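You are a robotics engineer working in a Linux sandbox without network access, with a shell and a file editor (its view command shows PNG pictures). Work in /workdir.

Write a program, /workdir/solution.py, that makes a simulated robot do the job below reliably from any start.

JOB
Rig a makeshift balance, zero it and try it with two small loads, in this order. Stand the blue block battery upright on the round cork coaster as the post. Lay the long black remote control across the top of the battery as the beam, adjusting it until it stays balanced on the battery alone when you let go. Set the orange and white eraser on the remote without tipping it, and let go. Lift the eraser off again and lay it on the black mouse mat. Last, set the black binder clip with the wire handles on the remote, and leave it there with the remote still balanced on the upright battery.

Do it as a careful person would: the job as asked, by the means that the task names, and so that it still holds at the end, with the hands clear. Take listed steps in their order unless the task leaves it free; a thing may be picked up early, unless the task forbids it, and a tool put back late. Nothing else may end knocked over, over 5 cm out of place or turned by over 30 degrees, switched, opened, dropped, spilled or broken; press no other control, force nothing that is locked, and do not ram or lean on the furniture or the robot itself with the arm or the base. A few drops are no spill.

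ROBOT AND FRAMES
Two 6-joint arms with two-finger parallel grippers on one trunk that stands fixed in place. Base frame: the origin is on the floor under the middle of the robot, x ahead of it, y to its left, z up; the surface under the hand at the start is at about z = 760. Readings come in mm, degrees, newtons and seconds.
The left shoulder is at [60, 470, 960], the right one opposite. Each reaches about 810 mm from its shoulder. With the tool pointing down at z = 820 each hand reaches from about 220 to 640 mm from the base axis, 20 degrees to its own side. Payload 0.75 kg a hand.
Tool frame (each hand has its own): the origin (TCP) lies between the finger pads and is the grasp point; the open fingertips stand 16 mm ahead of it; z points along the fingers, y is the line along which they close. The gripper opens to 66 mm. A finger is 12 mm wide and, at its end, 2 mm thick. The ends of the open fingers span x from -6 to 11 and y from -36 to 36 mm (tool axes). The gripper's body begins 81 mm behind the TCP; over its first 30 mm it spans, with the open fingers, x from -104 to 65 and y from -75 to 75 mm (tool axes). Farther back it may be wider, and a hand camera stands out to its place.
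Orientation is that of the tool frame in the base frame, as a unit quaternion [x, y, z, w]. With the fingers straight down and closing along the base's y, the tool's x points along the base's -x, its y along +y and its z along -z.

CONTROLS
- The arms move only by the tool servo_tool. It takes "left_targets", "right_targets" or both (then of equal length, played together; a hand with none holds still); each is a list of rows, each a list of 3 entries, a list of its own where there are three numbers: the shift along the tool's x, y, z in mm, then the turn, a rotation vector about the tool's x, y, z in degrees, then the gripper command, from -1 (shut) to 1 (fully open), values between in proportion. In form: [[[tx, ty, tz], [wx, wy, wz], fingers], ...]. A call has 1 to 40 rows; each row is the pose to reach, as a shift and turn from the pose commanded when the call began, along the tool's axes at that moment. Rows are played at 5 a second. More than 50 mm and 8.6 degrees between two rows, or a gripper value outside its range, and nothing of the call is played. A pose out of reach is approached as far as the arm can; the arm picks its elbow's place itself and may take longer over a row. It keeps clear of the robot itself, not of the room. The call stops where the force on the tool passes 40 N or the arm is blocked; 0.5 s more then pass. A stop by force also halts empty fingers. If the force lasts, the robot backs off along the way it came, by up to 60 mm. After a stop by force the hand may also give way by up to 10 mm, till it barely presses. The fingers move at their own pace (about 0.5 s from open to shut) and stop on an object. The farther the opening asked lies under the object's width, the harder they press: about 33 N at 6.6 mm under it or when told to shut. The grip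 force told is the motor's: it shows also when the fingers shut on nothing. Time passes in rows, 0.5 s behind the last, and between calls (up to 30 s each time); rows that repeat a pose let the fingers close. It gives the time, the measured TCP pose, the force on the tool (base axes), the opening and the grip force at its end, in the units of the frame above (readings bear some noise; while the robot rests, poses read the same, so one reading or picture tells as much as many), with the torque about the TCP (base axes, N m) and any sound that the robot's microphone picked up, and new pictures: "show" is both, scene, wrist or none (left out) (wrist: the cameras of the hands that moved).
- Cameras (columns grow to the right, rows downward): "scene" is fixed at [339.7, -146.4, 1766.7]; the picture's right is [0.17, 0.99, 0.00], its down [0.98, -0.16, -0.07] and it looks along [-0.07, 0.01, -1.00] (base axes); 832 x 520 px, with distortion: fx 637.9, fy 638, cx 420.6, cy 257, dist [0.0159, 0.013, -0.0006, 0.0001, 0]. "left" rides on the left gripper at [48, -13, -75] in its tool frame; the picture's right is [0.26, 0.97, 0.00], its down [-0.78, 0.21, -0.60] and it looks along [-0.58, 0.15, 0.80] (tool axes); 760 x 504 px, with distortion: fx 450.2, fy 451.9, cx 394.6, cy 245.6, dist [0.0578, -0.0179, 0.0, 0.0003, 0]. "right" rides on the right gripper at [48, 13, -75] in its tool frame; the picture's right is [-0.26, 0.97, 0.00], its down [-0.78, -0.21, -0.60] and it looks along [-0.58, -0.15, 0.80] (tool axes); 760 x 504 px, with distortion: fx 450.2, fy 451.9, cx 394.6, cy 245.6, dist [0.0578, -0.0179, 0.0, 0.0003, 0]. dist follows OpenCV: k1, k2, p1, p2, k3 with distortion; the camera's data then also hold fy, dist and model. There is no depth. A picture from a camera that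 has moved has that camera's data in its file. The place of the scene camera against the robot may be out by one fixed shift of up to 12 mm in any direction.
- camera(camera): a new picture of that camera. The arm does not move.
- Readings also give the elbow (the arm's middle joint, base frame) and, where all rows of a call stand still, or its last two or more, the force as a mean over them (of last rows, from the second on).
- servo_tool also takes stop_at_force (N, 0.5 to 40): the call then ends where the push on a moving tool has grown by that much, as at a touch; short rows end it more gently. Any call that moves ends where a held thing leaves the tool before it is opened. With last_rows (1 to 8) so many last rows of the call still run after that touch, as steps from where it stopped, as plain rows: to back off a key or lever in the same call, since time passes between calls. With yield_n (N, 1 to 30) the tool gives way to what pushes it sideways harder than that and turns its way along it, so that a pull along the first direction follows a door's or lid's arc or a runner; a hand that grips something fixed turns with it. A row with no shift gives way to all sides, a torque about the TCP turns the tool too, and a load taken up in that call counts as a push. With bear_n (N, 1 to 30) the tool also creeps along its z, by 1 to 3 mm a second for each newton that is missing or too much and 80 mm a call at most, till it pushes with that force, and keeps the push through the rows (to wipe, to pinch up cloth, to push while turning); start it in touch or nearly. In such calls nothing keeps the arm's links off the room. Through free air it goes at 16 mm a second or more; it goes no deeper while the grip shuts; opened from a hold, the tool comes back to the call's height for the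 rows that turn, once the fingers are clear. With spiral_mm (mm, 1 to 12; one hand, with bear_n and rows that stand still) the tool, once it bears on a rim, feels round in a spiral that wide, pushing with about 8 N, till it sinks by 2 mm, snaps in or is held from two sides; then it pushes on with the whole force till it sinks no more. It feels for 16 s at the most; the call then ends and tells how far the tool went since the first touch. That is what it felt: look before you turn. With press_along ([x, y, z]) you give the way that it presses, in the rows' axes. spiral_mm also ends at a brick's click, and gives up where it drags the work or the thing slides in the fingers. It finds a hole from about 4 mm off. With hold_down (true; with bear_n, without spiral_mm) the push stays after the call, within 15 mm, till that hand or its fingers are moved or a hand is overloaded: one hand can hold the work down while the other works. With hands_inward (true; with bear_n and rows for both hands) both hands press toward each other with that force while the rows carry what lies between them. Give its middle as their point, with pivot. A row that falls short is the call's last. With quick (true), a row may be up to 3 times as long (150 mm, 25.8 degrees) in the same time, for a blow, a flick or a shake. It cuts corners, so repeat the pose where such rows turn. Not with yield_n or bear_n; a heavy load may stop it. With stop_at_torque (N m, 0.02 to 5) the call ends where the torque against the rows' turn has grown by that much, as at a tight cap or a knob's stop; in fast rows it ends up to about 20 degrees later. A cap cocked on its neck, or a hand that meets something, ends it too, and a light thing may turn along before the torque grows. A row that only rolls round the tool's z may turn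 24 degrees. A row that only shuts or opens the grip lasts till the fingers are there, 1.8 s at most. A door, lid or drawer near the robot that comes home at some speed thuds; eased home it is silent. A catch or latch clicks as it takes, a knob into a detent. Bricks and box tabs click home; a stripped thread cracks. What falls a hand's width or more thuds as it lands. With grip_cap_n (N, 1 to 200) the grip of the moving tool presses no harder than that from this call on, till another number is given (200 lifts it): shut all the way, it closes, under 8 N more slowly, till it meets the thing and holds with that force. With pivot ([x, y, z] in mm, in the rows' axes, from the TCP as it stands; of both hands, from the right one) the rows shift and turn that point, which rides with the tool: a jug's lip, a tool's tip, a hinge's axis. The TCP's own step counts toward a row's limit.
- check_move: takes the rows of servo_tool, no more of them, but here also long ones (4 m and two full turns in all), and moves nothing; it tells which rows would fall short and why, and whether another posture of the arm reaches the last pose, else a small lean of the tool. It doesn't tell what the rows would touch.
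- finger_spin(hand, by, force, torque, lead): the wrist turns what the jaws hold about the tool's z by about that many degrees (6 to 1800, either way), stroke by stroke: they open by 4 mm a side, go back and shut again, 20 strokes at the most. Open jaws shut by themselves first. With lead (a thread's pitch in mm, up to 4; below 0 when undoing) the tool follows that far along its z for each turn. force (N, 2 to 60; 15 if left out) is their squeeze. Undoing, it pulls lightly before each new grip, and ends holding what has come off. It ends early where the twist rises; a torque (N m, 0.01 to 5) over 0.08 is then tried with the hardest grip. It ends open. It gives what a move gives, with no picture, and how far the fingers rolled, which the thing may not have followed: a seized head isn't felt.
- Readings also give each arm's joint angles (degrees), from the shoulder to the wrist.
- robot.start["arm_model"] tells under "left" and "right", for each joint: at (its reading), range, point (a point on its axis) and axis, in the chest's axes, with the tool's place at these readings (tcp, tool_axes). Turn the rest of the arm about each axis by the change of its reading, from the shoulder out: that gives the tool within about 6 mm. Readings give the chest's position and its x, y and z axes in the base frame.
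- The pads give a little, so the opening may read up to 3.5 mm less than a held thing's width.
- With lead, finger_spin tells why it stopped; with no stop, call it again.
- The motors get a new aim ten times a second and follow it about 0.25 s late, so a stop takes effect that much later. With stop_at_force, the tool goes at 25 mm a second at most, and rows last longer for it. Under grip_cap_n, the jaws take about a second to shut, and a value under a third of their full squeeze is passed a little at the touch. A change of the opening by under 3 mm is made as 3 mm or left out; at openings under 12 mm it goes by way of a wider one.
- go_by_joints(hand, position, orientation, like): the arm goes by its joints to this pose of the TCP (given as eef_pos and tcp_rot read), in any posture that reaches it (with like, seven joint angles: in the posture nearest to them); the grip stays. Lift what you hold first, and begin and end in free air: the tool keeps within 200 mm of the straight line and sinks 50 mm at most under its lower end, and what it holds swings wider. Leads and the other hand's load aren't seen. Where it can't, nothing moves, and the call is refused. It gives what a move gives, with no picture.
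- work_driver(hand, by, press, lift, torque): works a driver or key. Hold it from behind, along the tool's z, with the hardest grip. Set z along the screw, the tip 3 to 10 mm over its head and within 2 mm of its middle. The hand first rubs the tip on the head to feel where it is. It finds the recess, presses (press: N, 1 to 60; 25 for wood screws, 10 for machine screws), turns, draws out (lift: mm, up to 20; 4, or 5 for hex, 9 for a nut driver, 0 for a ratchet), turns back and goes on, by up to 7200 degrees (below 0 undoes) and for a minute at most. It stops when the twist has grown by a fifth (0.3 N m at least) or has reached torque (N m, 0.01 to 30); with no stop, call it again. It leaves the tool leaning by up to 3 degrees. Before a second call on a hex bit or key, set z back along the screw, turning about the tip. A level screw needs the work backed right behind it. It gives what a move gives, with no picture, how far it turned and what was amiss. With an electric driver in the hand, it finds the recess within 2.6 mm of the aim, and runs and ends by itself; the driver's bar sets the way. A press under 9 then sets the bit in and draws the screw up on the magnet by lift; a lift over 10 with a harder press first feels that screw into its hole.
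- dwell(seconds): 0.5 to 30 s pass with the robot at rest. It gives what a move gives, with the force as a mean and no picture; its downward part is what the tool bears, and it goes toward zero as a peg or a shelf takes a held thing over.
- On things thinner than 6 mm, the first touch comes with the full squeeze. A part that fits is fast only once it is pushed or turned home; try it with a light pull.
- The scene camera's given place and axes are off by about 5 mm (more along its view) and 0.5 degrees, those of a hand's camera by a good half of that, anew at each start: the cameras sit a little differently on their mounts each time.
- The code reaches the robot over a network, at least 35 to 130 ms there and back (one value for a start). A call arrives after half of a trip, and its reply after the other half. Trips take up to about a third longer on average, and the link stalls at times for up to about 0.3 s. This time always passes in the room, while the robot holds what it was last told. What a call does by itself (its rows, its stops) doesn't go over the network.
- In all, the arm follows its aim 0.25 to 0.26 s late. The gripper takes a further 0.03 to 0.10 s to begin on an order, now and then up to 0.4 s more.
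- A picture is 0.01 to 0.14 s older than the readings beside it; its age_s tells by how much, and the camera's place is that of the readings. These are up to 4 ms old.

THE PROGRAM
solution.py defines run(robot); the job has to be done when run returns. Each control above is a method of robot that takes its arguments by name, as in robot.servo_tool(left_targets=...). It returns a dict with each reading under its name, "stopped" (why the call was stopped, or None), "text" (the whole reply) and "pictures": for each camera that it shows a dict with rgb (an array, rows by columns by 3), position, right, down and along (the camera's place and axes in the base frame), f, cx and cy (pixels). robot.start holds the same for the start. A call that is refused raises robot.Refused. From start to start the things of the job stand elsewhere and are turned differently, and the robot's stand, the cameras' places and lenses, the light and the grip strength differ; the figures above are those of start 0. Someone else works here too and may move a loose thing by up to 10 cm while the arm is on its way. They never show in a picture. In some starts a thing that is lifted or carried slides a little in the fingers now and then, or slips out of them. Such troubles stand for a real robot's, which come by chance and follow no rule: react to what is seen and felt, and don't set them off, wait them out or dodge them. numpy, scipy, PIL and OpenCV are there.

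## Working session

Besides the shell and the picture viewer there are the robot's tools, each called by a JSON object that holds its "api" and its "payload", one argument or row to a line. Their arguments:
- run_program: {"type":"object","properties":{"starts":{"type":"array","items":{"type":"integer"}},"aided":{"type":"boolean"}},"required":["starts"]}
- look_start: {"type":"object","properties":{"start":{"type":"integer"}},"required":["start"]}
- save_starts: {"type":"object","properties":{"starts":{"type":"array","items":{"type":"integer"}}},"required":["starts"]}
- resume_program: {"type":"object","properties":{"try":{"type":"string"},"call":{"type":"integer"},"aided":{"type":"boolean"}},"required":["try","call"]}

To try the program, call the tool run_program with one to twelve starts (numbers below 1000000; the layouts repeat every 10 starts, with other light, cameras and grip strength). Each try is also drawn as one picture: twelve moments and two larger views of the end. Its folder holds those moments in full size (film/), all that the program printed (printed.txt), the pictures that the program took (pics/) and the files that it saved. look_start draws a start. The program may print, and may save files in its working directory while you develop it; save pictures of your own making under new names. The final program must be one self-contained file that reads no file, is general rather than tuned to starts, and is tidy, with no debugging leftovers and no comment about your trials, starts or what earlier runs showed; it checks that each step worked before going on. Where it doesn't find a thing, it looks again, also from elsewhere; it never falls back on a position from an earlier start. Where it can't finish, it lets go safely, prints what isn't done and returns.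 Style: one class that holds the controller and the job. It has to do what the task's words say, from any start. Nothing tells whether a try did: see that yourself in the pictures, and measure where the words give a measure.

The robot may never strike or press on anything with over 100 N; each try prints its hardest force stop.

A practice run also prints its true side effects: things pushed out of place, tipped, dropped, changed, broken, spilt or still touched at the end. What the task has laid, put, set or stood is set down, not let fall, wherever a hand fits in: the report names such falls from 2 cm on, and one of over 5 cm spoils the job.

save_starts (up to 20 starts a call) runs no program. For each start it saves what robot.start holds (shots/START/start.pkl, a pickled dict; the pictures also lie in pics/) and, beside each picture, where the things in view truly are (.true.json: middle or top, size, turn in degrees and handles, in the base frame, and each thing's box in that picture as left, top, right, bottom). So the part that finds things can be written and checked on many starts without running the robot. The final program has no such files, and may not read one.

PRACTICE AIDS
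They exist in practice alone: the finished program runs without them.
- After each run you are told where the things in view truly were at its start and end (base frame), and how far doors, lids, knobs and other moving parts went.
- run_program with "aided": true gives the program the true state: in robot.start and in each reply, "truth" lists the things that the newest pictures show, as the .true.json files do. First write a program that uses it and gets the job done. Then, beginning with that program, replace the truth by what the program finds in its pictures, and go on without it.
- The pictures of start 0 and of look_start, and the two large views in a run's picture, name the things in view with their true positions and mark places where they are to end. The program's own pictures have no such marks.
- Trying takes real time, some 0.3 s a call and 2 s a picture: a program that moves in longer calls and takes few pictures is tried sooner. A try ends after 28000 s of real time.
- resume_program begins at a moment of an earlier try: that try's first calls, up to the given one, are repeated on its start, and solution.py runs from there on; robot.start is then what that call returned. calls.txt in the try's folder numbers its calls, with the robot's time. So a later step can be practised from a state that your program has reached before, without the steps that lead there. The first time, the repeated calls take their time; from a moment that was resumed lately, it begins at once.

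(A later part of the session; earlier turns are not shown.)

{"api": "run_program", "payload": {
  "starts": [120,125,123,129],
  "aided": true
}}

```text
start 120: the program ran to its end; ended at 807 s after 298 calls; force stops 21, the hardest at 44 N; side effects: none; picture: runs/023_start120/film.png
truly, at the start (base frame, mm): block battery middle [410.0, -180.0, 787.0], turned -90.0 degrees; coaster middle [430.0, -60.0, 766.0], turned -90.0 degrees; remote control middle [290.0, 168.0, 769.0], turned 175.0 degrees; eraser middle [330.0, -50.0, 769.0], turned -90.0 degrees; mouse mat middle [421.0, -143.0, 761.0], turned -91.0 degrees; binder clip middle [330.0, -160.0, 771.0], turned 0.0 degrees; number pad enter key middle [370.0, 47.0, 786.0], slid to -0.0 (shut 0.0, open 4.0); number pad dot key middle [360.0, 66.0, 785.0], slid to -0.0 (shut 0.0, open 4.0); number pad three key middle [379.0, 66.0, 786.0], slid to -0.0 (shut 0.0, open 4.0); number pad two key middle [379.0, 85.0, 786.0], slid to -0.0 (shut 0.0, open 4.0); number pad zero key middle [360.0, 95.0, 785.0], slid to -0.0 (shut 0.0, open 4.0); number pad six key middle [398.0, 66.0, 787.0], slid to -0.0 (shut 0.0, open 4.0); number pad plus key middle [408.0, 47.0, 788.0], slid to -0.0 (shut 0.0, open 4.0); number pad five key middle [398.0, 85.0, 787.0], slid to -0.0 (shut 0.0, open 4.0); number pad one key middle [379.0, 104.0, 786.0], slid to -0.0 (shut 0.0, open 4.0); number pad nine key middle [417.0, 67.0, 788.0], slid to -0.0 (shut 0.0, open 4.0)
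truly, at the end (base frame, mm): block battery middle [409.0, -270.0, 787.0], turned -90.0 degrees; coaster middle [431.0, -58.0, 766.0], turned -90.0 degrees; remote control middle [290.0, 168.0, 769.0], turned 175.0 degrees; eraser middle [331.0, -48.0, 769.0], turned -90.0 degrees; mouse mat middle [422.0, -141.0, 761.0], turned -91.0 degrees; binder clip middle [331.0, -158.0, 771.0], turned 0.0 degrees; space key middle [358.0, 335.0, 785.0], slid to -0.0 (shut 0.0, open 4.0); second alt key middle [358.0, 264.0, 785.0], slid to -0.0 (shut 0.0, open 4.0); n key middle [377.0, 319.0, 786.0], slid to -0.0 (shut 0.0, open 4.0); m key middle [377.0, 300.0, 786.0], slid to -0.0 (shut 0.0, open 4.0); b key middle [377.0, 338.0, 786.0], slid to -0.0 (shut 0.0, open 4.0); comma key middle [377.0, 281.0, 786.0], slid to -0.0 (shut 0.0, open 4.0); v key middle [376.0, 357.0, 786.0], slid to -0.0 (shut 0.0, open 4.0); fn key middle [358.0, 240.0, 785.0], slid to -0.0 (shut 0.0, open 4.0); dot key middle [377.0, 262.0, 786.0], slid to -0.0 (shut 0.0, open 4.0); c key middle [376.0, 376.0, 786.0], slid to -0.0 (shut 0.0, open 4.0)
truly, parts that move: number pad enter key slides from 0 (shut) to 4 (open) mm: -0 at the start, -0 to -0 on the way, -0 at the end; number pad dot key slides from 0 (shut) to 4 (open) mm: -0 at the start, -0 to -0 on the way, -0 at the end; number pad three key slides from 0 (shut) to 4 (open) mm: -0 at the start, -0 to -0 on the way, -0 at the end; number pad two key slides from 0 (shut) to 4 (open) mm: -0 at the start, -0 to -0 on the way, -0 at the end; number pad zero key slides from 0 (shut) to 4 (open) mm: -0 at the start, -0 to -0 on the way, -0 at the end; number pad six key slides from 0 (shut) to 4 (open) mm: -0 at the start, -0 to -0 on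 the way, -0 at the end; number pad plus key slides from 0 (shut) to 4 (open) mm: -0 at the start, -0 to -0 on the way, -0 at the end; number pad five key slides from 0 (shut) to 4 (open) mm: -0 at the start, -0 to -0 on the way, -0 at the end
er the stop); the commanded pose is now the measured one
Setback: stopped in row 16 (right hand): the force on the tool passed its limit at 42 N (the readings are from after the stop); the commanded pose is now the measured one
Setback: stopped in row 16 (right hand): the force on the tool passed its limit at 42 N (the readings are from after the stop); the commanded pose is now the measured one
Setback: stopped in row 17 (right hand): the force on the tool passed its limit at 43 N (the readings are from after the stop); the commanded pose is now the measured one
Setback: stopped in row 17 (right hand): the force on the tool passed its limit at 40 N (the readings are from after the stop); the commanded pose is now the measured one
Setback: stopped in row 17 (right hand): the force on the tool passed its limit at 40 N (the readings are from after the stop); the commanded pose is now the measured one
Setback: stopped in row 17 (right hand): the force on the tool passed its limit at 40 N (the readings are from after the stop); the commanded pose is now the measured one
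Setback: stopped in row 17 (right hand): the force on the tool passed its limit at 44 N (the readings are from after the stop); the commanded pose is now the measured one
Setback: stopped in row 18 (right hand): the force on the tool passed its limit at 41 N (the readings are from after the stop); the commanded pose is now the measured one
Setback: stopped in row 18 (right hand): the force on the tool passed its limit at 40 N (the readings are from after the stop); the commanded pose is now the measured one
Setback: stopped in row 19 (right hand): the force on the tool passed its limit at 42 N (the readings are from after the stop); the commanded pose is now the measured one
Setback: stopped in row 18 (right hand): the force on the tool passed its limit at 42 N (the readings are from after the stop); the commanded pose is now the measured one
Setback: stopped in row 19 (right hand): the force on the tool passed its limit at 40 N (the readings are from after the stop); the commanded pose is now the measured one
Setback: stopped in row 19 (right hand): the force on the tool passed its limit at 41 N (the readings are from after the stop); the commanded pose is now the measured one
Not done: stand the battery on the coaster; balance the remote on the battery; set the eraser on the remote; lay the eraser on the mouse mat; set the binder clip on the remote.
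calls 299 pictures 65 real 805 s events 22

start 125: the program ran to its end; ended at 1053 s after 476 calls; force stops 0; side effects: none; picture: runs/023_start125/film.png
truly, at the start (base frame, mm): block battery middle [460.0, -130.0, 787.0], turned -90.0 degrees; coaster middle [480.0, -10.0, 766.0], turned -90.0 degrees; remote control middle [336.0, 164.0, 769.0], turned -179.0 degrees; eraser middle [380.0, 0.0, 769.0], turned -90.0 degrees; mouse mat middle [471.0, -93.0, 761.0], turned -91.0 degrees; binder clip middle [380.0, -110.0, 771.0], turned 0.0 degrees; number pad dot key middle [410.0, 116.0, 785.0], slid to -0.0 (shut 0.0, open 4.0); number pad enter key middle [420.0, 97.0, 786.0], slid to -0.0 (shut 0.0, open 4.0); number pad zero key middle [410.0, 145.0, 785.0], slid to -0.0 (shut 0.0, open 4.0); number pad three key middle [429.0, 116.0, 786.0], slid to -0.0 (shut 0.0, open 4.0); number pad two key middle [429.0, 135.0, 786.0], slid to -0.0 (shut 0.0, open 4.0); number pad six key middle [448.0, 116.0, 787.0], slid to -0.0 (shut 0.0, open 4.0); number pad one key middle [429.0, 154.0, 786.0], slid to -0.0 (shut 0.0, open 4.0); right key middle [409.0, 178.0, 785.0], slid to -0.0 (shut 0.0, open 4.0); number pad plus key middle [458.0, 97.0, 788.0], slid to -0.0 (shut 0.0, open 4.0); computer glass door middle [599.0, -281.0, 996.0], turned to 0.0 degrees (shut 0.0, open 48.0)
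truly, at the end (base frame, mm): block battery middle [481.0, -9.0, 793.0], turned -47.0 degrees; coaster middle [480.0, -10.0, 766.0], turned -90.0 degrees; remote control middle [481.0, -8.0, 826.0], turned -137.0 degrees; eraser middle [380.0, 0.0, 769.0], turned -90.0 degrees; mouse mat middle [472.0, -92.0, 761.0], turned -91.0 degrees; binder clip middle [380.0, -110.0, 771.0], turned 0.0 degrees; second alt key middle [408.0, 314.0, 785.0], slid to -0.0 (shut 0.0, open 4.0); fn key middle [408.0, 290.0, 785.0], slid to -0.0 (shut 0.0, open 4.0); menu key middle [409.0, 266.0, 785.0], slid to -0.0 (shut 0.0, open 4.0); second ctrl key middle [409.0, 242.0, 785.0], slid to -0.0 (shut 0.0, open 4.0); dot key middle [427.0, 311.0, 786.0], slid to -0.0 (shut 0.0, open 4.0); slash key middle [427.0, 292.0, 786.0], slid to -0.0 (shut 0.0, open 4.0); comma key middle [427.0, 331.0, 786.0], slid to -0.0 (shut 0.0, open 4.0); space key middle [408.0, 385.0, 785.0], slid to -0.0 (shut 0.0, open 4.0); m key middle [427.0, 350.0, 786.0], slid to -0.0 (shut 0.0, open 4.0); second shift key middle [428.0, 257.0, 786.0], slid to -0.0 (shut 0.0, open 4.0)
truly, parts that move: number pad dot key slides from 0 (shut) to 4 (open) mm: -0 at the start, -0 to -0 on the way, -0 at the end; number pad enter key slides from 0 (shut) to 4 (open) mm: -0 at the start, -0 to -0 on the way, -0 at the end; number pad zero key slides from 0 (shut) to 4 (open) mm: -0 at the start, -0 to -0 on the way, -0 at the end; number pad three key slides from 0 (shut) to 4 (open) mm: -0 at the start, -0 to -0 on the way, -0 at the end; number pad two key slides from 0 (shut) to 4 (open) mm: -0 at the start, -0 to -0 on the way, -0 at the end; number pad six key slides from 0 (shut) to 4 (open) mm: -0 at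 the start, -0 to -0 on the way, -0 at the end; number pad one key slides from 0 (shut) to 4 (open) mm: -0 at the start, -0 to -0 on the way, -0 at the end; right key slides from 0 (shut) to 4 (open) mm: -0 at the start, -0 to -0 on the way, -0 at the end
key 319.9
Setback: stopped in row 6 (left hand): the held thing left the tool; the commanded pose is now the measured one
Setback: the remote control is not where it was
Setback: stopped in row 25 (left hand): the held thing left the tool; the commanded pose is now the measured one
Setback: stopped in row 18 (left hand): the held thing left the tool; the commanded pose is now the measured one
Setback: the eraser is not where it was
Setback: the eraser is not where it was
Setback: the eraser is not where it was
Setback: the eraser is not where it was
Setback: the eraser is not where it was
Not done: set the eraser on the remote; lay the eraser on the mouse mat; set the binder clip on the remote.
calls 477 pictures 92 real 913 s events 11

start 123: the program ran to its end; ended at 604 s after 295 calls; force stops 0; side effects: none; picture: runs/023_start123/film.png
truly, at the start (base frame, mm): block battery middle [410.0, -180.0, 787.0], turned -90.0 degrees; coaster middle [430.0, -60.0, 766.0], turned -90.0 degrees; remote control middle [283.0, 124.0, 769.0], turned 13.0 degrees; eraser middle [330.0, -50.0, 769.0], turned -90.0 degrees; mouse mat middle [421.0, -143.0, 761.0], turned -91.0 degrees; binder clip middle [330.0, -160.0, 771.0], turned 0.0 degrees; number pad enter key middle [370.0, 47.0, 786.0], slid to -0.0 (shut 0.0, open 4.0); number pad dot key middle [360.0, 66.0, 785.0], slid to -0.0 (shut 0.0, open 4.0); number pad three key middle [379.0, 66.0, 786.0], slid to -0.0 (shut 0.0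, open 4.0); number pad six key middle [398.0, 66.0, 787.0], slid to -0.0 (shut 0.0, open 4.0); number pad plus key middle [408.0, 47.0, 788.0], slid to -0.0 (shut 0.0, open 4.0); number pad two key middle [379.0, 85.0, 786.0], slid to -0.0 (shut 0.0, open 4.0); number pad zero key middle [360.0, 95.0, 785.0], slid to -0.0 (shut 0.0, open 4.0); number pad five key middle [398.0, 85.0, 787.0], slid to -0.0 (shut 0.0, open 4.0); number pad nine key middle [417.0, 67.0, 788.0], slid to -0.0 (shut 0.0, open 4.0); number pad one key middle [379.0, 104.0, 786.0], slid to -0.0 (shut 0.0, open 4.0)
truly, at the end (base frame, mm): block battery middle [432.0, -59.0, 793.0], turned -54.0 degrees; coaster middle [431.0, -60.0, 766.0], turned -90.0 degrees; remote control middle [432.0, -58.0, 826.0], turned 36.0 degrees; eraser middle [421.0, -187.0, 769.0], turned 180.0 degrees; mouse mat middle [422.0, -142.0, 761.0], turned -91.0 degrees; binder clip middle [443.0, -50.0, 841.0], turned -54.0 degrees; space key middle [358.0, 335.0, 785.0], slid to -0.0 (shut 0.0, open 4.0); second alt key middle [358.0, 264.0, 785.0], slid to -0.0 (shut 0.0, open 4.0); m key middle [377.0, 300.0, 786.0], slid to -0.0 (shut 0.0, open 4.0); n key middle [377.0, 319.0, 786.0], slid to -0.0 (shut 0.0, open 4.0); comma key middle [377.0, 281.0, 786.0], slid to -0.0 (shut 0.0, open 4.0); b key middle [377.0, 338.0, 786.0], slid to -0.0 (shut 0.0, open 4.0); fn key middle [358.0, 240.0, 785.0], slid to -0.0 (shut 0.0, open 4.0); dot key middle [377.0, 262.0, 786.0], slid to -0.0 (shut 0.0, open 4.0); v key middle [376.0, 357.0, 786.0], slid to -0.0 (shut 0.0, open 4.0); j key middle [396.0, 309.0, 787.0], slid to -0.0 (shut 0.0, open 4.0)
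truly, parts that move: number pad enter key slides from 0 (shut) to 4 (open) mm: -0 at the start, -0 to -0 on the way, -0 at the end; number pad dot key slides from 0 (shut) to 4 (open) mm: -0 at the start, -0 to -0 on the way, -0 at the end; number pad three key slides from 0 (shut) to 4 (open) mm: -0 at the start, -0 to -0 on the way, -0 at the end; number pad six key slides from 0 (shut) to 4 (open) mm: -0 at the start, -0 to -0 on the way, -0 at the end; number pad plus key slides from 0 (shut) to 4 (open) mm: -0 at the start, -0 to -0 on the way, -0 at the end; number pad two key slides from 0 (shut) to 4 (open) mm: -0 at the start, -0 to -0 on the way, -0 at the end; number pad zero key slides from 0 (shut) to 4 (open) mm: -0 at the start, -0 to -0 on the way, -0 at the end; number pad five key slides from 0 (shut) to 4 (open) mm: -0 at the start, -0 to -0 on the way, -0 at the end
key 268.9
Setback: stopped in row 10 (right hand): the held thing left the tool; the commanded pose is now the measured one
The job is done.
calls 296 pictures 62 real 575 s events 2

start 129: the program ran to its end; ended at 669 s after 320 calls; force stops 0; side effects: none; picture: runs/023_start129/film.png
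truly, at the start (base frame, mm): block battery middle [460.0, -180.0, 787.0], turned -90.0 degrees; coaster middle [480.0, -60.0, 766.0], turned -90.0 degrees; remote control middle [330.0, 121.0, 769.0], turned -10.0 degrees; eraser middle [380.0, -50.0, 769.0], turned -90.0 degrees; mouse mat middle [471.0, -143.0, 761.0], turned -91.0 degrees; binder clip middle [380.0, -160.0, 771.0], turned 0.0 degrees; number pad dot key middle [410.0, 66.0, 785.0], slid to -0.0 (shut 0.0, open 4.0); number pad enter key middle [420.0, 47.0, 786.0], slid to -0.0 (shut 0.0, open 4.0); number pad zero key middle [410.0, 95.0, 785.0], slid to -0.0 (shut 0.0, open 4.0); number pad three key middle [429.0, 66.0, 786.0], slid to -0.0 (shut 0.0, open 4.0); number pad two key middle [429.0, 85.0, 786.0], slid to -0.0 (shut 0.0, open 4.0); number pad one key middle [429.0, 104.0, 786.0], slid to -0.0 (shut 0.0, open 4.0); number pad six key middle [448.0, 66.0, 787.0], slid to -0.0 (shut 0.0, open 4.0); right key middle [409.0, 128.0, 785.0], slid to -0.0 (shut 0.0, open 4.0); number pad five key middle [448.0, 85.0, 787.0], slid to -0.0 (shut 0.0, open 4.0); number pad plus key middle [458.0, 47.0, 788.0], slid to -0.0 (shut 0.0, open 4.0)
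truly, at the end (base frame, mm): block battery middle [481.0, -59.0, 793.0], turned -52.0 degrees; coaster middle [480.0, -60.0, 766.0], turned -90.0 degrees; remote control middle [481.0, -59.0, 826.0], turned 37.0 degrees; eraser middle [471.0, -187.0, 769.0], turned 180.0 degrees; mouse mat middle [472.0, -142.0, 761.0], turned -91.0 degrees; binder clip middle [470.0, -68.0, 841.0], turned 127.0 degrees; space key middle [408.0, 335.0, 785.0], slid to -0.0 (shut 0.0, open 4.0); second alt key middle [408.0, 264.0, 785.0], slid to -0.0 (shut 0.0, open 4.0); n key middle [427.0, 319.0, 786.0], slid to -0.0 (shut 0.0, open 4.0); m key middle [427.0, 300.0, 786.0], slid to -0.0 (shut 0.0, open 4.0); fn key middle [408.0, 240.0, 785.0], slid to -0.0 (shut 0.0, open 4.0); b key middle [427.0, 338.0, 786.0], slid to -0.0 (shut 0.0, open 4.0); comma key middle [427.0, 281.0, 786.0], slid to -0.0 (shut 0.0, open 4.0); v key middle [426.0, 357.0, 786.0], slid to -0.0 (shut 0.0, open 4.0); dot key middle [427.0, 261.0, 786.0], slid to -0.0 (shut 0.0, open 4.0); alt key middle [407.0, 407.0, 785.0], slid to -0.0 (shut 0.0, open 4.0)
truly, parts that move: number pad dot key slides from 0 (shut) to 4 (open) mm: -0 at the start, -0 to -0 on the way, -0 at the end; number pad enter key slides from 0 (shut) to 4 (open) mm: -0 at the start, -0 to -0 on the way, -0 at the end; number pad zero key slides from 0 (shut) to 4 (open) mm: -0 at the start, -0 to -0 on the way, -0 at the end; number pad three key slides from 0 (shut) to 4 (open) mm: -0 at the start, -0 to -0 on the way, -0 at the end; number pad two key slides from 0 (shut) to 4 (open) mm: -0 at the start, -0 to -0 on the way, -0 at the end; number pad one key slides from 0 (shut) to 4 (open) mm: -0 at the start, -0 to -0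 on the way, -0 at the end; number pad six key slides from 0 (shut) to 4 (open) mm: -0 at the start, -0 to -0 on the way, -0 at the end; right key slides from 0 (shut) to 4 (open) mm: -0 at the start, -0 to -0 on the way, -0 at the end
key 339.7
The job is done.
calls 321 pictures 66 real 626 s events 1
```

```bash
cd /workdir; ls; ls src dev runs | head -150; wc -l src/*.py
```

```text
__pycache__
dev
pics
runs
shots
solution.py
src
start0
dev:
base.py
base2.py
base3.py
clipgeo.py
crops.py
e1.py
e2.py
e3.py
e4.py
e5.py
e6.py
e7.py
e8.py
e9.py
errfit.py
ev.sh
fing.py
gt.py
harness.py
idplot.py
idstat.py
idstat2.py
kin.py
lag.py
lay.py
load.py
maxim.py
mk.sh
mkres.py
mont.py
noise.py
off.py
ortho.py
shapefit.py
src_v1
src_v2
src_v31
t1.py
t_b.py
t_broad.py
t_clip.py
t_confirm.py
t_drift.py
t_drift2.py
t_er.py
t_er2.py
t_er3.py
t_f.py
t_fall.py
t_find.py
t_hold.py
t_jit.py
t_lean.py
t_moved.py
t_norm.py
t_off.py
t_piv.py
t_plan.py
t_plan2.py
t_plan2m.py
t_post.py
t_raise.py
t_rem.py
t_s.py
t_scene.py
t_spot.py
t_survey.py
t_wr.py
t_x.py
t_y.py
t_z.py
vis0.py

runs:
002_start0
003_start5
004_start0
004_start7
005_start0
006_start0
006_start13
006_start7
007_start0
008_start0
009_start0
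010_start0
011_start0
012_start0
013_start1
013_start2
013_start3
013_start4
013_start5
013_start6
014_start5
014_start7
014_start8
014_start9
015_start100
015_start101
015_start102
015_start103
015_start104
015_start105
015_start106
015_start107
015_start108
015_start109
016_start111
016_start112
016_start113
016_start114
016_start117
016_start118
017_start111
017_start112
017_start113
017_start114
018_start0
019_start111
019_start112
019_start113
019_start114
020_start111
020_start114
020_start117
020_start118
021_start100
021_start102
021_start113
021_start114
021_start117
021_start118
022_start120
022_start123
022_start125
022_start129
023_start120
023_start123
023_start125
023_start129

src:
p1_helpers.py
p1b_const.py
p2_ctl.py
p3_move.py
p4_job.py
  442 src/p1_helpers.py
   59 src/p1b_const.py
  174 src/p2_ctl.py
  182 src/p3_move.py
  379 src/p4_job.py
 1236 total
```

```bash
cd /workdir; cat src/p1_helpers.py
```

```text
"""Rig a balance from a battery and a remote control, and try it with two loads.

Lengths are in mm and angles in degrees. Poses are 4 x 4 matrices. A thing's frame lies in
the middle of its underside, with z up and y along the way the fingers close on it. A hand's
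frame lies between the fingertips, with x the way its camera looks and z up the fingers.
"""
from itertools import product
from types import SimpleNamespace as Record

import cv2
import numpy as np
from numpy.linalg import inv, norm
from scipy.ndimage import gaussian_filter1d
from scipy.spatial import ConvexHull
from scipy.spatial.transform import Rotation

RAD = np.pi / 180


# ---------------------------------------------------------------- poses

def frame(shift=(0, 0, 0), turn=(0, 0, 0)):
    pose = np.eye(4)
    pose[:3, :3] = cv2.Rodrigues(np.array(turn, float) * RAD)[0]
    pose[:3, 3] = shift
    return pose


def small(change):
    """The pose that six numbers (shift, turn) stand for."""
    return frame(change[:3], change[3:])


def numbers(pose):
    return np.r_[pose[:3, 3], Rotation.from_matrix(pose[:3, :3]).as_rotvec(degrees=True)]


def from_axes(position, axes):
    pose = frame(position)
    left, _, right = np.linalg.svd(np.array(axes, float).T)
    pose[:3, :3] = left @ right
    return pose


def facing(position, heading, lean=0):
    """An upright pose with x along the heading; a lean tips a hand's fingers that way."""
    return frame(position, (0, 0, heading)) @ frame(turn=(0, -lean, 0))


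def both_ways(pose):
    return [pose, pose @ frame(turn=(0, 0, 180))]


def all_ways(position):
    return [facing(position, heading) for heading in range(0, 360, 30)]


def raised(pose, height, back=0):
    return frame(place(facing((0, 0, 0), heading_of(pose)), (-back, 0, height))) @ pose


def heading_of(pose):
    return np.arctan2(-pose[0, 1], pose[1, 1]) / RAD


def tilt_of(pose):
    return np.arccos(np.clip(pose[2, 2], -1, 1)) / RAD


def wrap(angle, period=360):
    return (angle + period / 2) % period - period / 2


def place(pose, points):
    return np.asarray(points, float) @ pose[:3, :3].T + pose[:3, 3]


def adjoint(pose):
    """Turns small motions given in the pose's own axes into motions about the origin."""
    turn = pose[:3, :3]
    return np.block([[turn, np.cross(pose[:3, 3], turn.T).T * RAD], [np.zeros((3, 3)), turn]])


def unit(vectors):
    return vectors / (norm(vectors, axis=-1, keepdims=True) + 1e-12)


# ---------------------------------------------------------------- shapes

BRIGHT, DARK, BLUE, RED = (1, 0, 0), (-1, 0, 0), (-1, 0, 1), (1, -1.5, 0)
UP, DOWN = np.array([0, 0, 1.]), np.array([0, 0, -1.])


def edge_rows(start, end, one_side, other_side, spacing):
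    """Samples of an edge: point, direction and the normals of the faces on both sides."""
    start, end = np.array(start, float), np.array(end, float)
    count = max(1, round(norm(end - start) / spacing))
    return [(start + (end - start) * (k + 0.5) / count, unit(end - start), one_side, other_side)
            for k in range(count)]


def edge_set(rows, colour, rounding=0, width=0):
    """Edges with this colour on their inner side (None: any step), or wires of this width."""
    return Record(rows=np.array(rows), colour=colour, rounding=rounding, width=width)


def block(size, corner, rounding, spacing, colour):
    """The edges of a block with round upright corners and rounded edges."""
    radius = corner - rounding
    steps = np.linspace(0, 90, int(2 * np.sqrt(radius)) + 1)
    ring = [(sx * (size[0] / 2 - corner) + radius * np.cos((90 * k + step) * RAD),
             sy * (size[1] / 2 - corner) + radius * np.sin((90 * k + step) * RAD))
            for k, (sx, sy) in enumerate([(1, 1), (-1, 1), (-1, -1), (1, -1)]) for step in steps]
    corners = np.array([(x, y, z) for x, y in ring for z in (rounding, size[2] - rounding)])
    hull, rows = ConvexHull(corners), []
    faces = hull.equations[:, :3]
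    for one, others in enumerate(hull.neighbors):
        for k, other in enumerate(others):
            if other > one and faces[one] @ faces[other] < 0.99999:
                ends = corners[np.delete(hull.simplices[one], k)]
                rows += edge_rows(*ends, faces[one], faces[other], spacing)
    return edge_set(rows, colour, rounding)


def mirrored_rows(half, face=UP):
    """Samples of a line and of its mirror image, which show from the side that face points to."""
    lines = [np.array(half, float) * (1, side, 1) for side in (-1, 1)]
    return [row for line in lines for ends in zip(line, line[1:]) for row in edge_rows(*ends, face, DOWN, 1.2)]


def finger_lines(gap):
    """Each finger's outline as its camera sees it: near edge, tip and far edge."""
    return [np.array([(-15.5, side * (gap / 2 + 21), 50), (-5.2, side * gap / 2, 0),
                      (5.2, side * gap / 2, 0), (21.8, side * (gap / 2 + 4), 50)]) for side in (-1, 1)]


def finger_edges(gap):
    rows = [row for line in finger_lines(gap) for start, end in zip(line, line[1:])
            for row in edge_rows(start, end, (start + end) / 2 - line.mean(axis=0), np.zeros(3), 1)]
    return edge_set(rows, DARK)


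def kind(name, size, edges, **more):
    """What is known of a thing in one posture.

    period: the turn after which it looks the same; labels: white print on its top;
    spots: points that have the colour tint, or round which the mat is bare;
    enough, least: the share of its points that a picture has to bear out, anywhere or where it is expected;
    top: its full height; room: how far from its middle another thing may stand on it;
    grip: how high it is held; force: how hard; upright: if it has toppled, its usual frame.
    """
    points = np.vstack([each.rows[:, 0] + side * each.rounding for each in edges for side in (-1, 1)])
    usual = dict(top=size[2], period=180, labels=[], tint=None, spots=[], enough=0.6, least=0.45, upright=None)
    return Record(name=name, size=np.array(size), edges=edges, box=(points.min(axis=0), points.max(axis=0)),
                  **{**usual, **more})


def block_kind(name, size, outline, more_edges=(), **more):
    return kind(name, size, [block(size, *outline), *more_edges], **more)


def standing_battery(length, width):
    return block_kind('battery', (length, width, 45.2), (2.8, 2, 1.2, BLUE), tint=BLUE, spots=[(0, 0, 23)],
                      enough=0.7, least=0.52, top=48.5, room=(8, 13), grip=26, force=12)


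def toppled_battery(width, height):
    return block_kind('battery', (45.2, width, height), (2, 2, 1.2, BLUE), tint=BLUE, spots=[(0, 0, height / 2)],
                      enough=0.62, grip=height / 2 - 3, force=12, upright=frame((-22.6, 0, height / 2), (0, 90, 0)))


def eraser(width, height):
    """The eraser, whose orange sleeve leaves one end bare."""
    sleeve = [row for x in (-8.5, 29.2) for row in
              edge_rows((x, 2 - width / 2, height), (x, width / 2 - 2, height), (x, 0, 0), np.zeros(3), width / 25)]
    return block_kind('eraser', (62, width, height), (1.6, 1.6, 1.5, None), [edge_set(sleeve, RED)], period=360,
                      tint=RED, spots=[(0, 0, height), (22, 0, height)], grip=height / 2 - 1.5, force=7)


MAT = block_kind('mouse mat', (274, 320, 3), (22, 0, 5, DARK), room=(100, 125))
COASTER = block_kind('coaster', (100, 100, 6), (50, 0.4, 2.5, BRIGHT), period=1, enough=0.45, least=0.34, room=(24, 24))
BATTERY, TURNED_BATTERY = standing_battery(17.7, 26.6), standing_battery(26.6, 17.7)
REMOTE = block_kind('remote control', (175, 45.7, 15.7), (14, 5, 3, DARK), period=360, tint=RED, spots=[(70, 12, 17)],
                    labels=[(3.5 + 16.8 * column, 12.2 * row, 17.4) for column in range(-2, 4) for row in (-1, 0, 1)
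                            if column or not row],
                    enough=0.52, least=0.41, top=17.4, room=(80, 18), grip=6.5, force=18)
CLIP = kind('binder clip', (22, 32.6, 14.5),
            [edge_set(mirrored_rows([(-8.8, 0, 14.5), (-8.8, 16.3, 14.5), (6.6, 16.3, 12.9), (6.6, 0, 12.9)])
                      + mirrored_rows([(-8.8, 16.3, 14.5), (-11.2, 16.3, 0), (-11.2, 0, 0)], (-1, 0, 0)), None),
             edge_set(mirrored_rows([(11.7, 9.4, 5.8), (14.1, 5.3, 5.6), (36.9, 6.6, 3), (40.1, 4.5, 2.7),
                                     (41, 0, 2.6)]), None, width=1.3)],
            spots=[(x, side * y, 3) for x, y in ((-22, 10), (-5, 27), (10, 25), (22, 16), (36, 15), (49, 5))
                   for side in (-1, 1)],
            period=360, least=0.32, grip=5.5, force=10)

# Each thing's postures, the usual one first.
POSTURES = [[MAT], [COASTER], [BATTERY, toppled_battery(26.6, 17.7), toppled_battery(17.7, 26.6)], [REMOTE],
            [eraser(22.3, 12), eraser(12, 22.3)], [CLIP]]


def distances(points, pose, box):
    """How far points lie from a box, which is given by its lowest and highest corner."""
    local = place(inv(pose), points)
    return norm(local - np.clip(local, *box), axis=-1)


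def filling(box, count):
    """A lattice of points that fills a box, with this many along each edge."""
    return np.array(list(product(*np.linspace(*box, count).T)))


def top_of(thing):
    return place(thing.pose, (0, 0, thing.top))


def rests_on(thing, support):
    offset = place(inv(support.pose), thing.pose[:3, 3]) - (0, 0, support.top)
    return (abs(offset) < (*support.room, 4)).all() and tilt_of(thing.pose) < 15 and thing.upright is None


def hand_balls(hand, gap):
    """The centres and radii of balls that fill a hand, from the fingertips to the body."""
    fingers = [(x, gap / 2 + y, z, radius) for x, y, z, radius in
               ((0, 2, 4, 5), (1, 5, 18, 10), (3, 10, 45, 19), (5, 12, 75, 25))]
    body = [(-44, 13, 89, 20), (-30, 45, 120, 30), (20, 45, 120, 30), (88, 20, 115, 30)]
    balls = np.array([(x, side * y, z, radius) for x, y, z, radius in fingers + body for side in (-1, 1)])
    return place(hand, balls[:, :3]), balls[:, 3]


def clearance(balls, pose, box):
    """How near the balls come to a box on their way down."""
    centres, radii = balls
    return min(min(distances(centres + height * UP, pose, box) - radii) for height in (0, 25, 50))


# ---------------------------------------------------------------- pictures

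def project(view, points):
    """Pixels of points that are given in the camera's own axes."""
    x, y = (points[..., k] / np.maximum(points[..., 2], 1) for k in (0, 1))
    k1, k2, p1, p2, k3 = view.distortion
    r2 = np.minimum(x * x + y * y, 2)
    swell = 1 + r2 * (k1 + r2 * (k2 + r2 * k3))
    return np.stack([x * swell + 2 * p1 * x * y + p2 * (r2 + 2 * x * x),
                     y * swell + 2 * p2 * x * y + p1 * (r2 + 2 * y * y)], -1) * view.focal + view.centre


def sample(image, pixels):
    grid = pixels.astype(np.float32).reshape(len(pixels), -1, 2)
    return cv2.remap(image, grid, None, cv2.INTER_LINEAR).reshape(pixels.shape[:-1] + image.shape[2:])


def all_free(image):
    return np.pad(np.ones(np.subtract(image.shape[:2], 4), np.float32), 2)


def without(view, pixels):
    """The view with the patch that these pixels span marked as hidden."""
    patch = cv2.fillConvexPoly(np.zeros_like(view.free), cv2.convexHull(np.int32(pixels)), 1)
    return Record(**dict(vars(view), free=view.free * (1 - cv2.dilate(patch, np.ones((9, 9))))))


def without_box(view, pose, box):
    return without(view, project(view, place(inv(view.pose) @ pose, filling(box, 2))))


def in_sight(view, pixels):
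    return sample(view.free, pixels) > 0.99


def silhouette(edges, eye):
    """The points of the edges that show from the eye, and their outward normals."""
    points, along, one, other = edges.rows.transpose(1, 0, 2)
    sight = eye - points
    shows = (one * sight).sum(1) * (other * sight).sum(1) <= 0
    normals = unit(np.cross(along, sight))
    normals *= np.where((normals * (one + other)).sum(1) < 0, -1, 1)[:, None]
    return (points + edges.rounding * normals)[shows], normals[shows]


def motion_slopes(points, slopes):
    return np.c_[slopes, np.cross(points, slopes) * RAD]


NO_MATCH = (np.zeros(0), np.zeros((0, 6)), 0)

# How far a fit may shift and turn a thing that lies level or leans on something,
# and one that is fast, sinks, slides or pivots in the fingers.
LYING, LEANING = (6, 6, 0.2, 0.05, 0.05, 12), (6, 6, 8, 12, 8, 8)
FAST, SINKING = (0.4, 0.3, 0.4, 0.2, 0.3, 0.3), (0.02, 0.3, 5, 0.2, 10, 0.3)
SLIDING, PIVOTING = (5, 0.3, 5, 0.2, 0.3, 0.3), (5, 0.3, 5, 0.2, 10, 0.3)


def match_edges(view, edges, pose, reach):
    """Looks for edges within reach pixels of where the pose puts them.

    Gives the misses in pixels, how they change with the pose, and the number of points in sight.
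    """
    eye = inv(pose) @ view.pose
    points, normals = silhouette(edges, eye[:3, 3])
    local = place(inv(eye), points)
    pixels = project(view, local)
    if not len(points) or not (seen := (local[:, 2] > 30) & in_sight(view, pixels)).any():
        return NO_MATCH
    points, normals, scale = points[seen], normals[seen], view.focal[0] / local[seen, 2]
    across = normals @ eye[:3, :2]
    steps = np.arange(-reach - 3, reach + 3.1, 0.5)
    outward = unit(across)[:, None]
    lines = pixels[seen, None] + steps[:, None] * outward
    strips = sum(sample(view.rgb, lines + k * outward[..., ::-1] * (1, -1)) for k in (-1, 0, 1)) / 3
    blur = max(2, 0.8 * edges.width * scale.mean())
    if edges.width:
        strength = norm(gaussian_filter1d(strips, blur, axis=1, order=2, mode='nearest'), axis=2) * blur ** 2 / 1.7
    else:
        fall = -2 * gaussian_filter1d(strips, blur, axis=1, order=1, mode='nearest')
        strength = fall @ np.array(edges.colour) if edges.colour else 1.7 * norm(fall, axis=2)
    strength *= in_sight(view, lines + 3 * outward) & in_sight(view, lines - 3 * outward)
    best = (strength * (1 - 0.5 * (steps / reach) ** 2))[:, 6:-6].argmax(axis=1) + 6
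    before, peak, after = (strength[np.arange(len(best)), best + k] for k in (-1, 0, 1))
    found = (peak > 4) & (np.minimum(before, after) > 0) & (before + after < 2 * peak)
    miss = steps[best] + np.clip(0.25 * (after - before) / np.maximum(2 * peak - before - after, 1e-6), -1, 1)
    slopes = normals * (scale / norm(across, axis=1))[:, None]
    return miss[found] * 2 / blur, motion_slopes(points, slopes)[found] * 2 / blur, len(points)


def match_labels(view, labels, pose):
    """Looks for white labels in the picture seen as a plan. Gives what match_edges gives, but in mm."""
    eye, labels = inv(pose) @ view.pose, np.array(labels)
    low, high = labels.min(axis=0) - 10, labels.max(axis=0) + 10
    grid = np.dstack(np.meshgrid(np.arange(low[0], high[0], 0.4), np.arange(low[1], high[1], 0.4), labels[0, 2]))
    pixels = project(view, place(inv(eye), grid))
    ink = cv2.morphologyEx(sample(view.rgb, pixels).min(axis=2), cv2.MORPH_TOPHAT, np.ones((9, 9)))
    ink = cv2.GaussianBlur(ink, (0, 0), 4)
    peaks = grid[(ink == cv2.dilate(ink, np.ones((17, 17)))) & (ink > 2)]
    labels = labels[in_sight(view, project(view, place(inv(eye), labels)))]
    if not len(peaks) or not len(labels):
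        return NO_MATCH[:2] + (6 * len(labels),)
    shifts = peaks[norm(labels[:, None] - peaks, axis=2).argmin(axis=1)] - labels
    sight = unit(labels - eye[:3, 3])
    sideways = unit(np.cross(sight, eye[:3, 0]))
    normals = 1.5 * np.vstack([sideways, np.cross(sight, sideways)] * 3)
    return (normals * np.tile(shifts, (6, 1))).sum(1), motion_slopes(np.tile(labels, (6, 1)), normals), len(normals)


def match(view, thing, pose, reach):
    cues = [match_edges(view, edges, pose, reach) for edges in thing.edges]
    return cues + [match_labels(view, thing.labels, pose)] if thing.labels else cues


def robust_step(miss, slopes, scale, drift, spread):
    """The change of parameters that explains most misses and keeps the drift within its spread."""
    step = np.zeros(len(drift))
    for _ in range(4):
        weighted = slopes.T / (scale ** 2 + (miss - slopes @ step) ** 2)
        step = np.linalg.solve(weighted @ slopes + np.diag(spread ** -2.), weighted @ miss - drift / spread ** 2)
    return step


def share(view, thing, pose):
    """The share of a thing's points that the picture shows where this pose puts them. Labels count double."""
    shares = [(abs(miss) < 1.2).sum() / max(count, 40) for miss, _, count in match(view, thing, pose, 4)]
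    return np.mean(shares + shares[-1:] if thing.labels else shares)


def fit(view, thing, start, spread, reaches=(12, 7, 4, 3)):
    """Draws a pose onto the picture. Gives the share of points that match, and the pose."""
    pose = start
    for reach in reaches:
        misses, slopes, _ = zip(*match(view, thing, pose, reach))
        drift = numbers(inv(start) @ pose)
        pose = pose @ small(robust_step(np.concatenate(misses), np.vstack(slopes), reach / 5, drift, np.array(spread)))
    return share(view, thing, pose), pose


def best_fit(view, thing, starts, *limits):
    return max((fit(view, thing, start, *limits) for start in starts), key=lambda pair: pair[0])


def refine(view, thing, pose):
    """Fits a thing at rest from a pose that is a few millimetres off."""
    starts = [pose @ frame((shift, 0, 0)) for shift in (0, -3, 3)]
    return best_fit(view, thing, starts, LYING if tilt_of(pose) < 3 else LEANING)


def glint(view, battery, pose):
    """How bright the picture is where a toppled battery in this pose has its terminals."""
    points = [(24.5, y, battery.top / 2 + z) for y in range(-9, 10) for z in (0, 3, 6)]
    return np.percentile(sample(view.rgb, project(view, place(inv(view.pose) @ pose, points)))[:, 0], 90)


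def plan_of(view, thing, points, cell):
    """The picture laid onto a level grid of points, as four layers: the way that its edges
    run (two layers), where a thing's spots could lie, and where its labels could."""
    pixels = project(view, place(inv(view.pose), points))
    blur = 0.4 * cell * view.focal[0] / norm(view.pose[:3, 3] - points.mean(axis=(0, 1)))
    rgb, colour = sample(cv2.GaussianBlur(view.rgb, (0, 0), blur), pixels), thing.edges[0].colour
    valid = cv2.erode(sample(view.free, pixels), np.ones((5, 5))) > 0.99
    shade = cv2.GaussianBlur(rgb @ np.float32(colour or BRIGHT), (0, 0), 0.9 if colour else 0.5)
    rise = (cv2.Sobel(shade, cv2.CV_32F, 0, 1) + 1j * cv2.Sobel(shade, cv2.CV_32F, 1, 0)) * valid
    edges = -rise / np.hypot(abs(rise), 40) if colour else rise ** 2 / (abs(rise) ** 2 + 12 ** 2)
    if thing.tint:
        spots = cv2.dilate(np.clip((rgb @ np.float32(thing.tint) - 10) / 25, 0, 1), np.ones((3, 3)))
    else:
        spots = (1 - abs(edges)) * valid
    ink = cv2.morphologyEx(rgb.min(axis=2), cv2.MORPH_TOPHAT, np.ones((4, 4))) * valid
    ink = cv2.dilate(np.clip(ink / 25, 0, 1), np.ones((3, 3)))
    layers = [edges.real, edges.imag, spots, 3 * (ink - cv2.GaussianBlur(ink, (0, 0), 2.5))]
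    return cv2.GaussianBlur(np.dstack(layers).astype(np.float32), (0, 0), 0.7)


def search(view, thing, centre, radius, tilt=np.eye(4)):
    """For each heading, the pose near centre that best fits the picture seen as a plan.

    Gives pairs of score and pose, the best first.
    """
    level, eye = place(tilt, thing.size * (0, 0, 0.5))[2], view.pose[:3, 3] - centre
    span = max(norm(edges.rows[:, 0, :2], axis=1).max() + edges.rounding for edges in thing.edges)
    cell = max(1.0, np.sqrt(span) / 4.5)
    rim, room = int((1.2 * span + 2 * level * norm(eye[:2]) / eye[2]) / cell) + 4, int(radius / cell)
    axis = np.arange(-rim - room, rim + room + 1) * cell
    plan = plan_of(view, thing, np.dstack(np.meshgrid(axis, axis, level, indexing='ij')) + centre, cell)
    found = []
    for heading in np.arange(0, thing.period, 2 * cell / span / RAD):
        turn = facing((0, 0, 0), heading) @ tilt
        outlines = [silhouette(edges, place(inv(turn), eye)) for edges in thing.edges]
        points, normals = (np.vstack(part) for part in zip(*outlines))
        angles = np.angle(normals @ turn[:2, :3].T @ (1, 1j)) * (1 if thing.edges[0].colour else 2)
        weights = np.c_[np.cos(angles), np.sin(angles), 0 * angles, 0 * angles] / len(points)
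        for layer, marks in ((2, thing.spots), (3, thing.labels)):
            if marks:
                points = np.vstack([points, marks])
                weights = np.vstack([0.7 * weights] + [np.eye(4)[layer] * 0.3 / len(marks)] * len(marks))
        points = place(turn, points)
        points = eye + (points - eye) * ((level - eye[2]) / (points[:, 2] - eye[2]))[:, None]
        cells = np.clip(np.rint(points[:, :2] / cell).astype(int), -rim, rim) + rim
        template = np.zeros((2 * rim + 1, 2 * rim + 1, 4), np.float32)
        np.add.at(template, tuple(cells.T), weights)
        _, score, _, (column, row) = cv2.minMaxLoc(cv2.matchTemplate(plan, template, cv2.TM_CCORR))
        found.append((score, frame(centre + cell * np.array([row - room, column - room, 0])) @ turn))
    return sorted(found, key=lambda pair: -pair[0])
```

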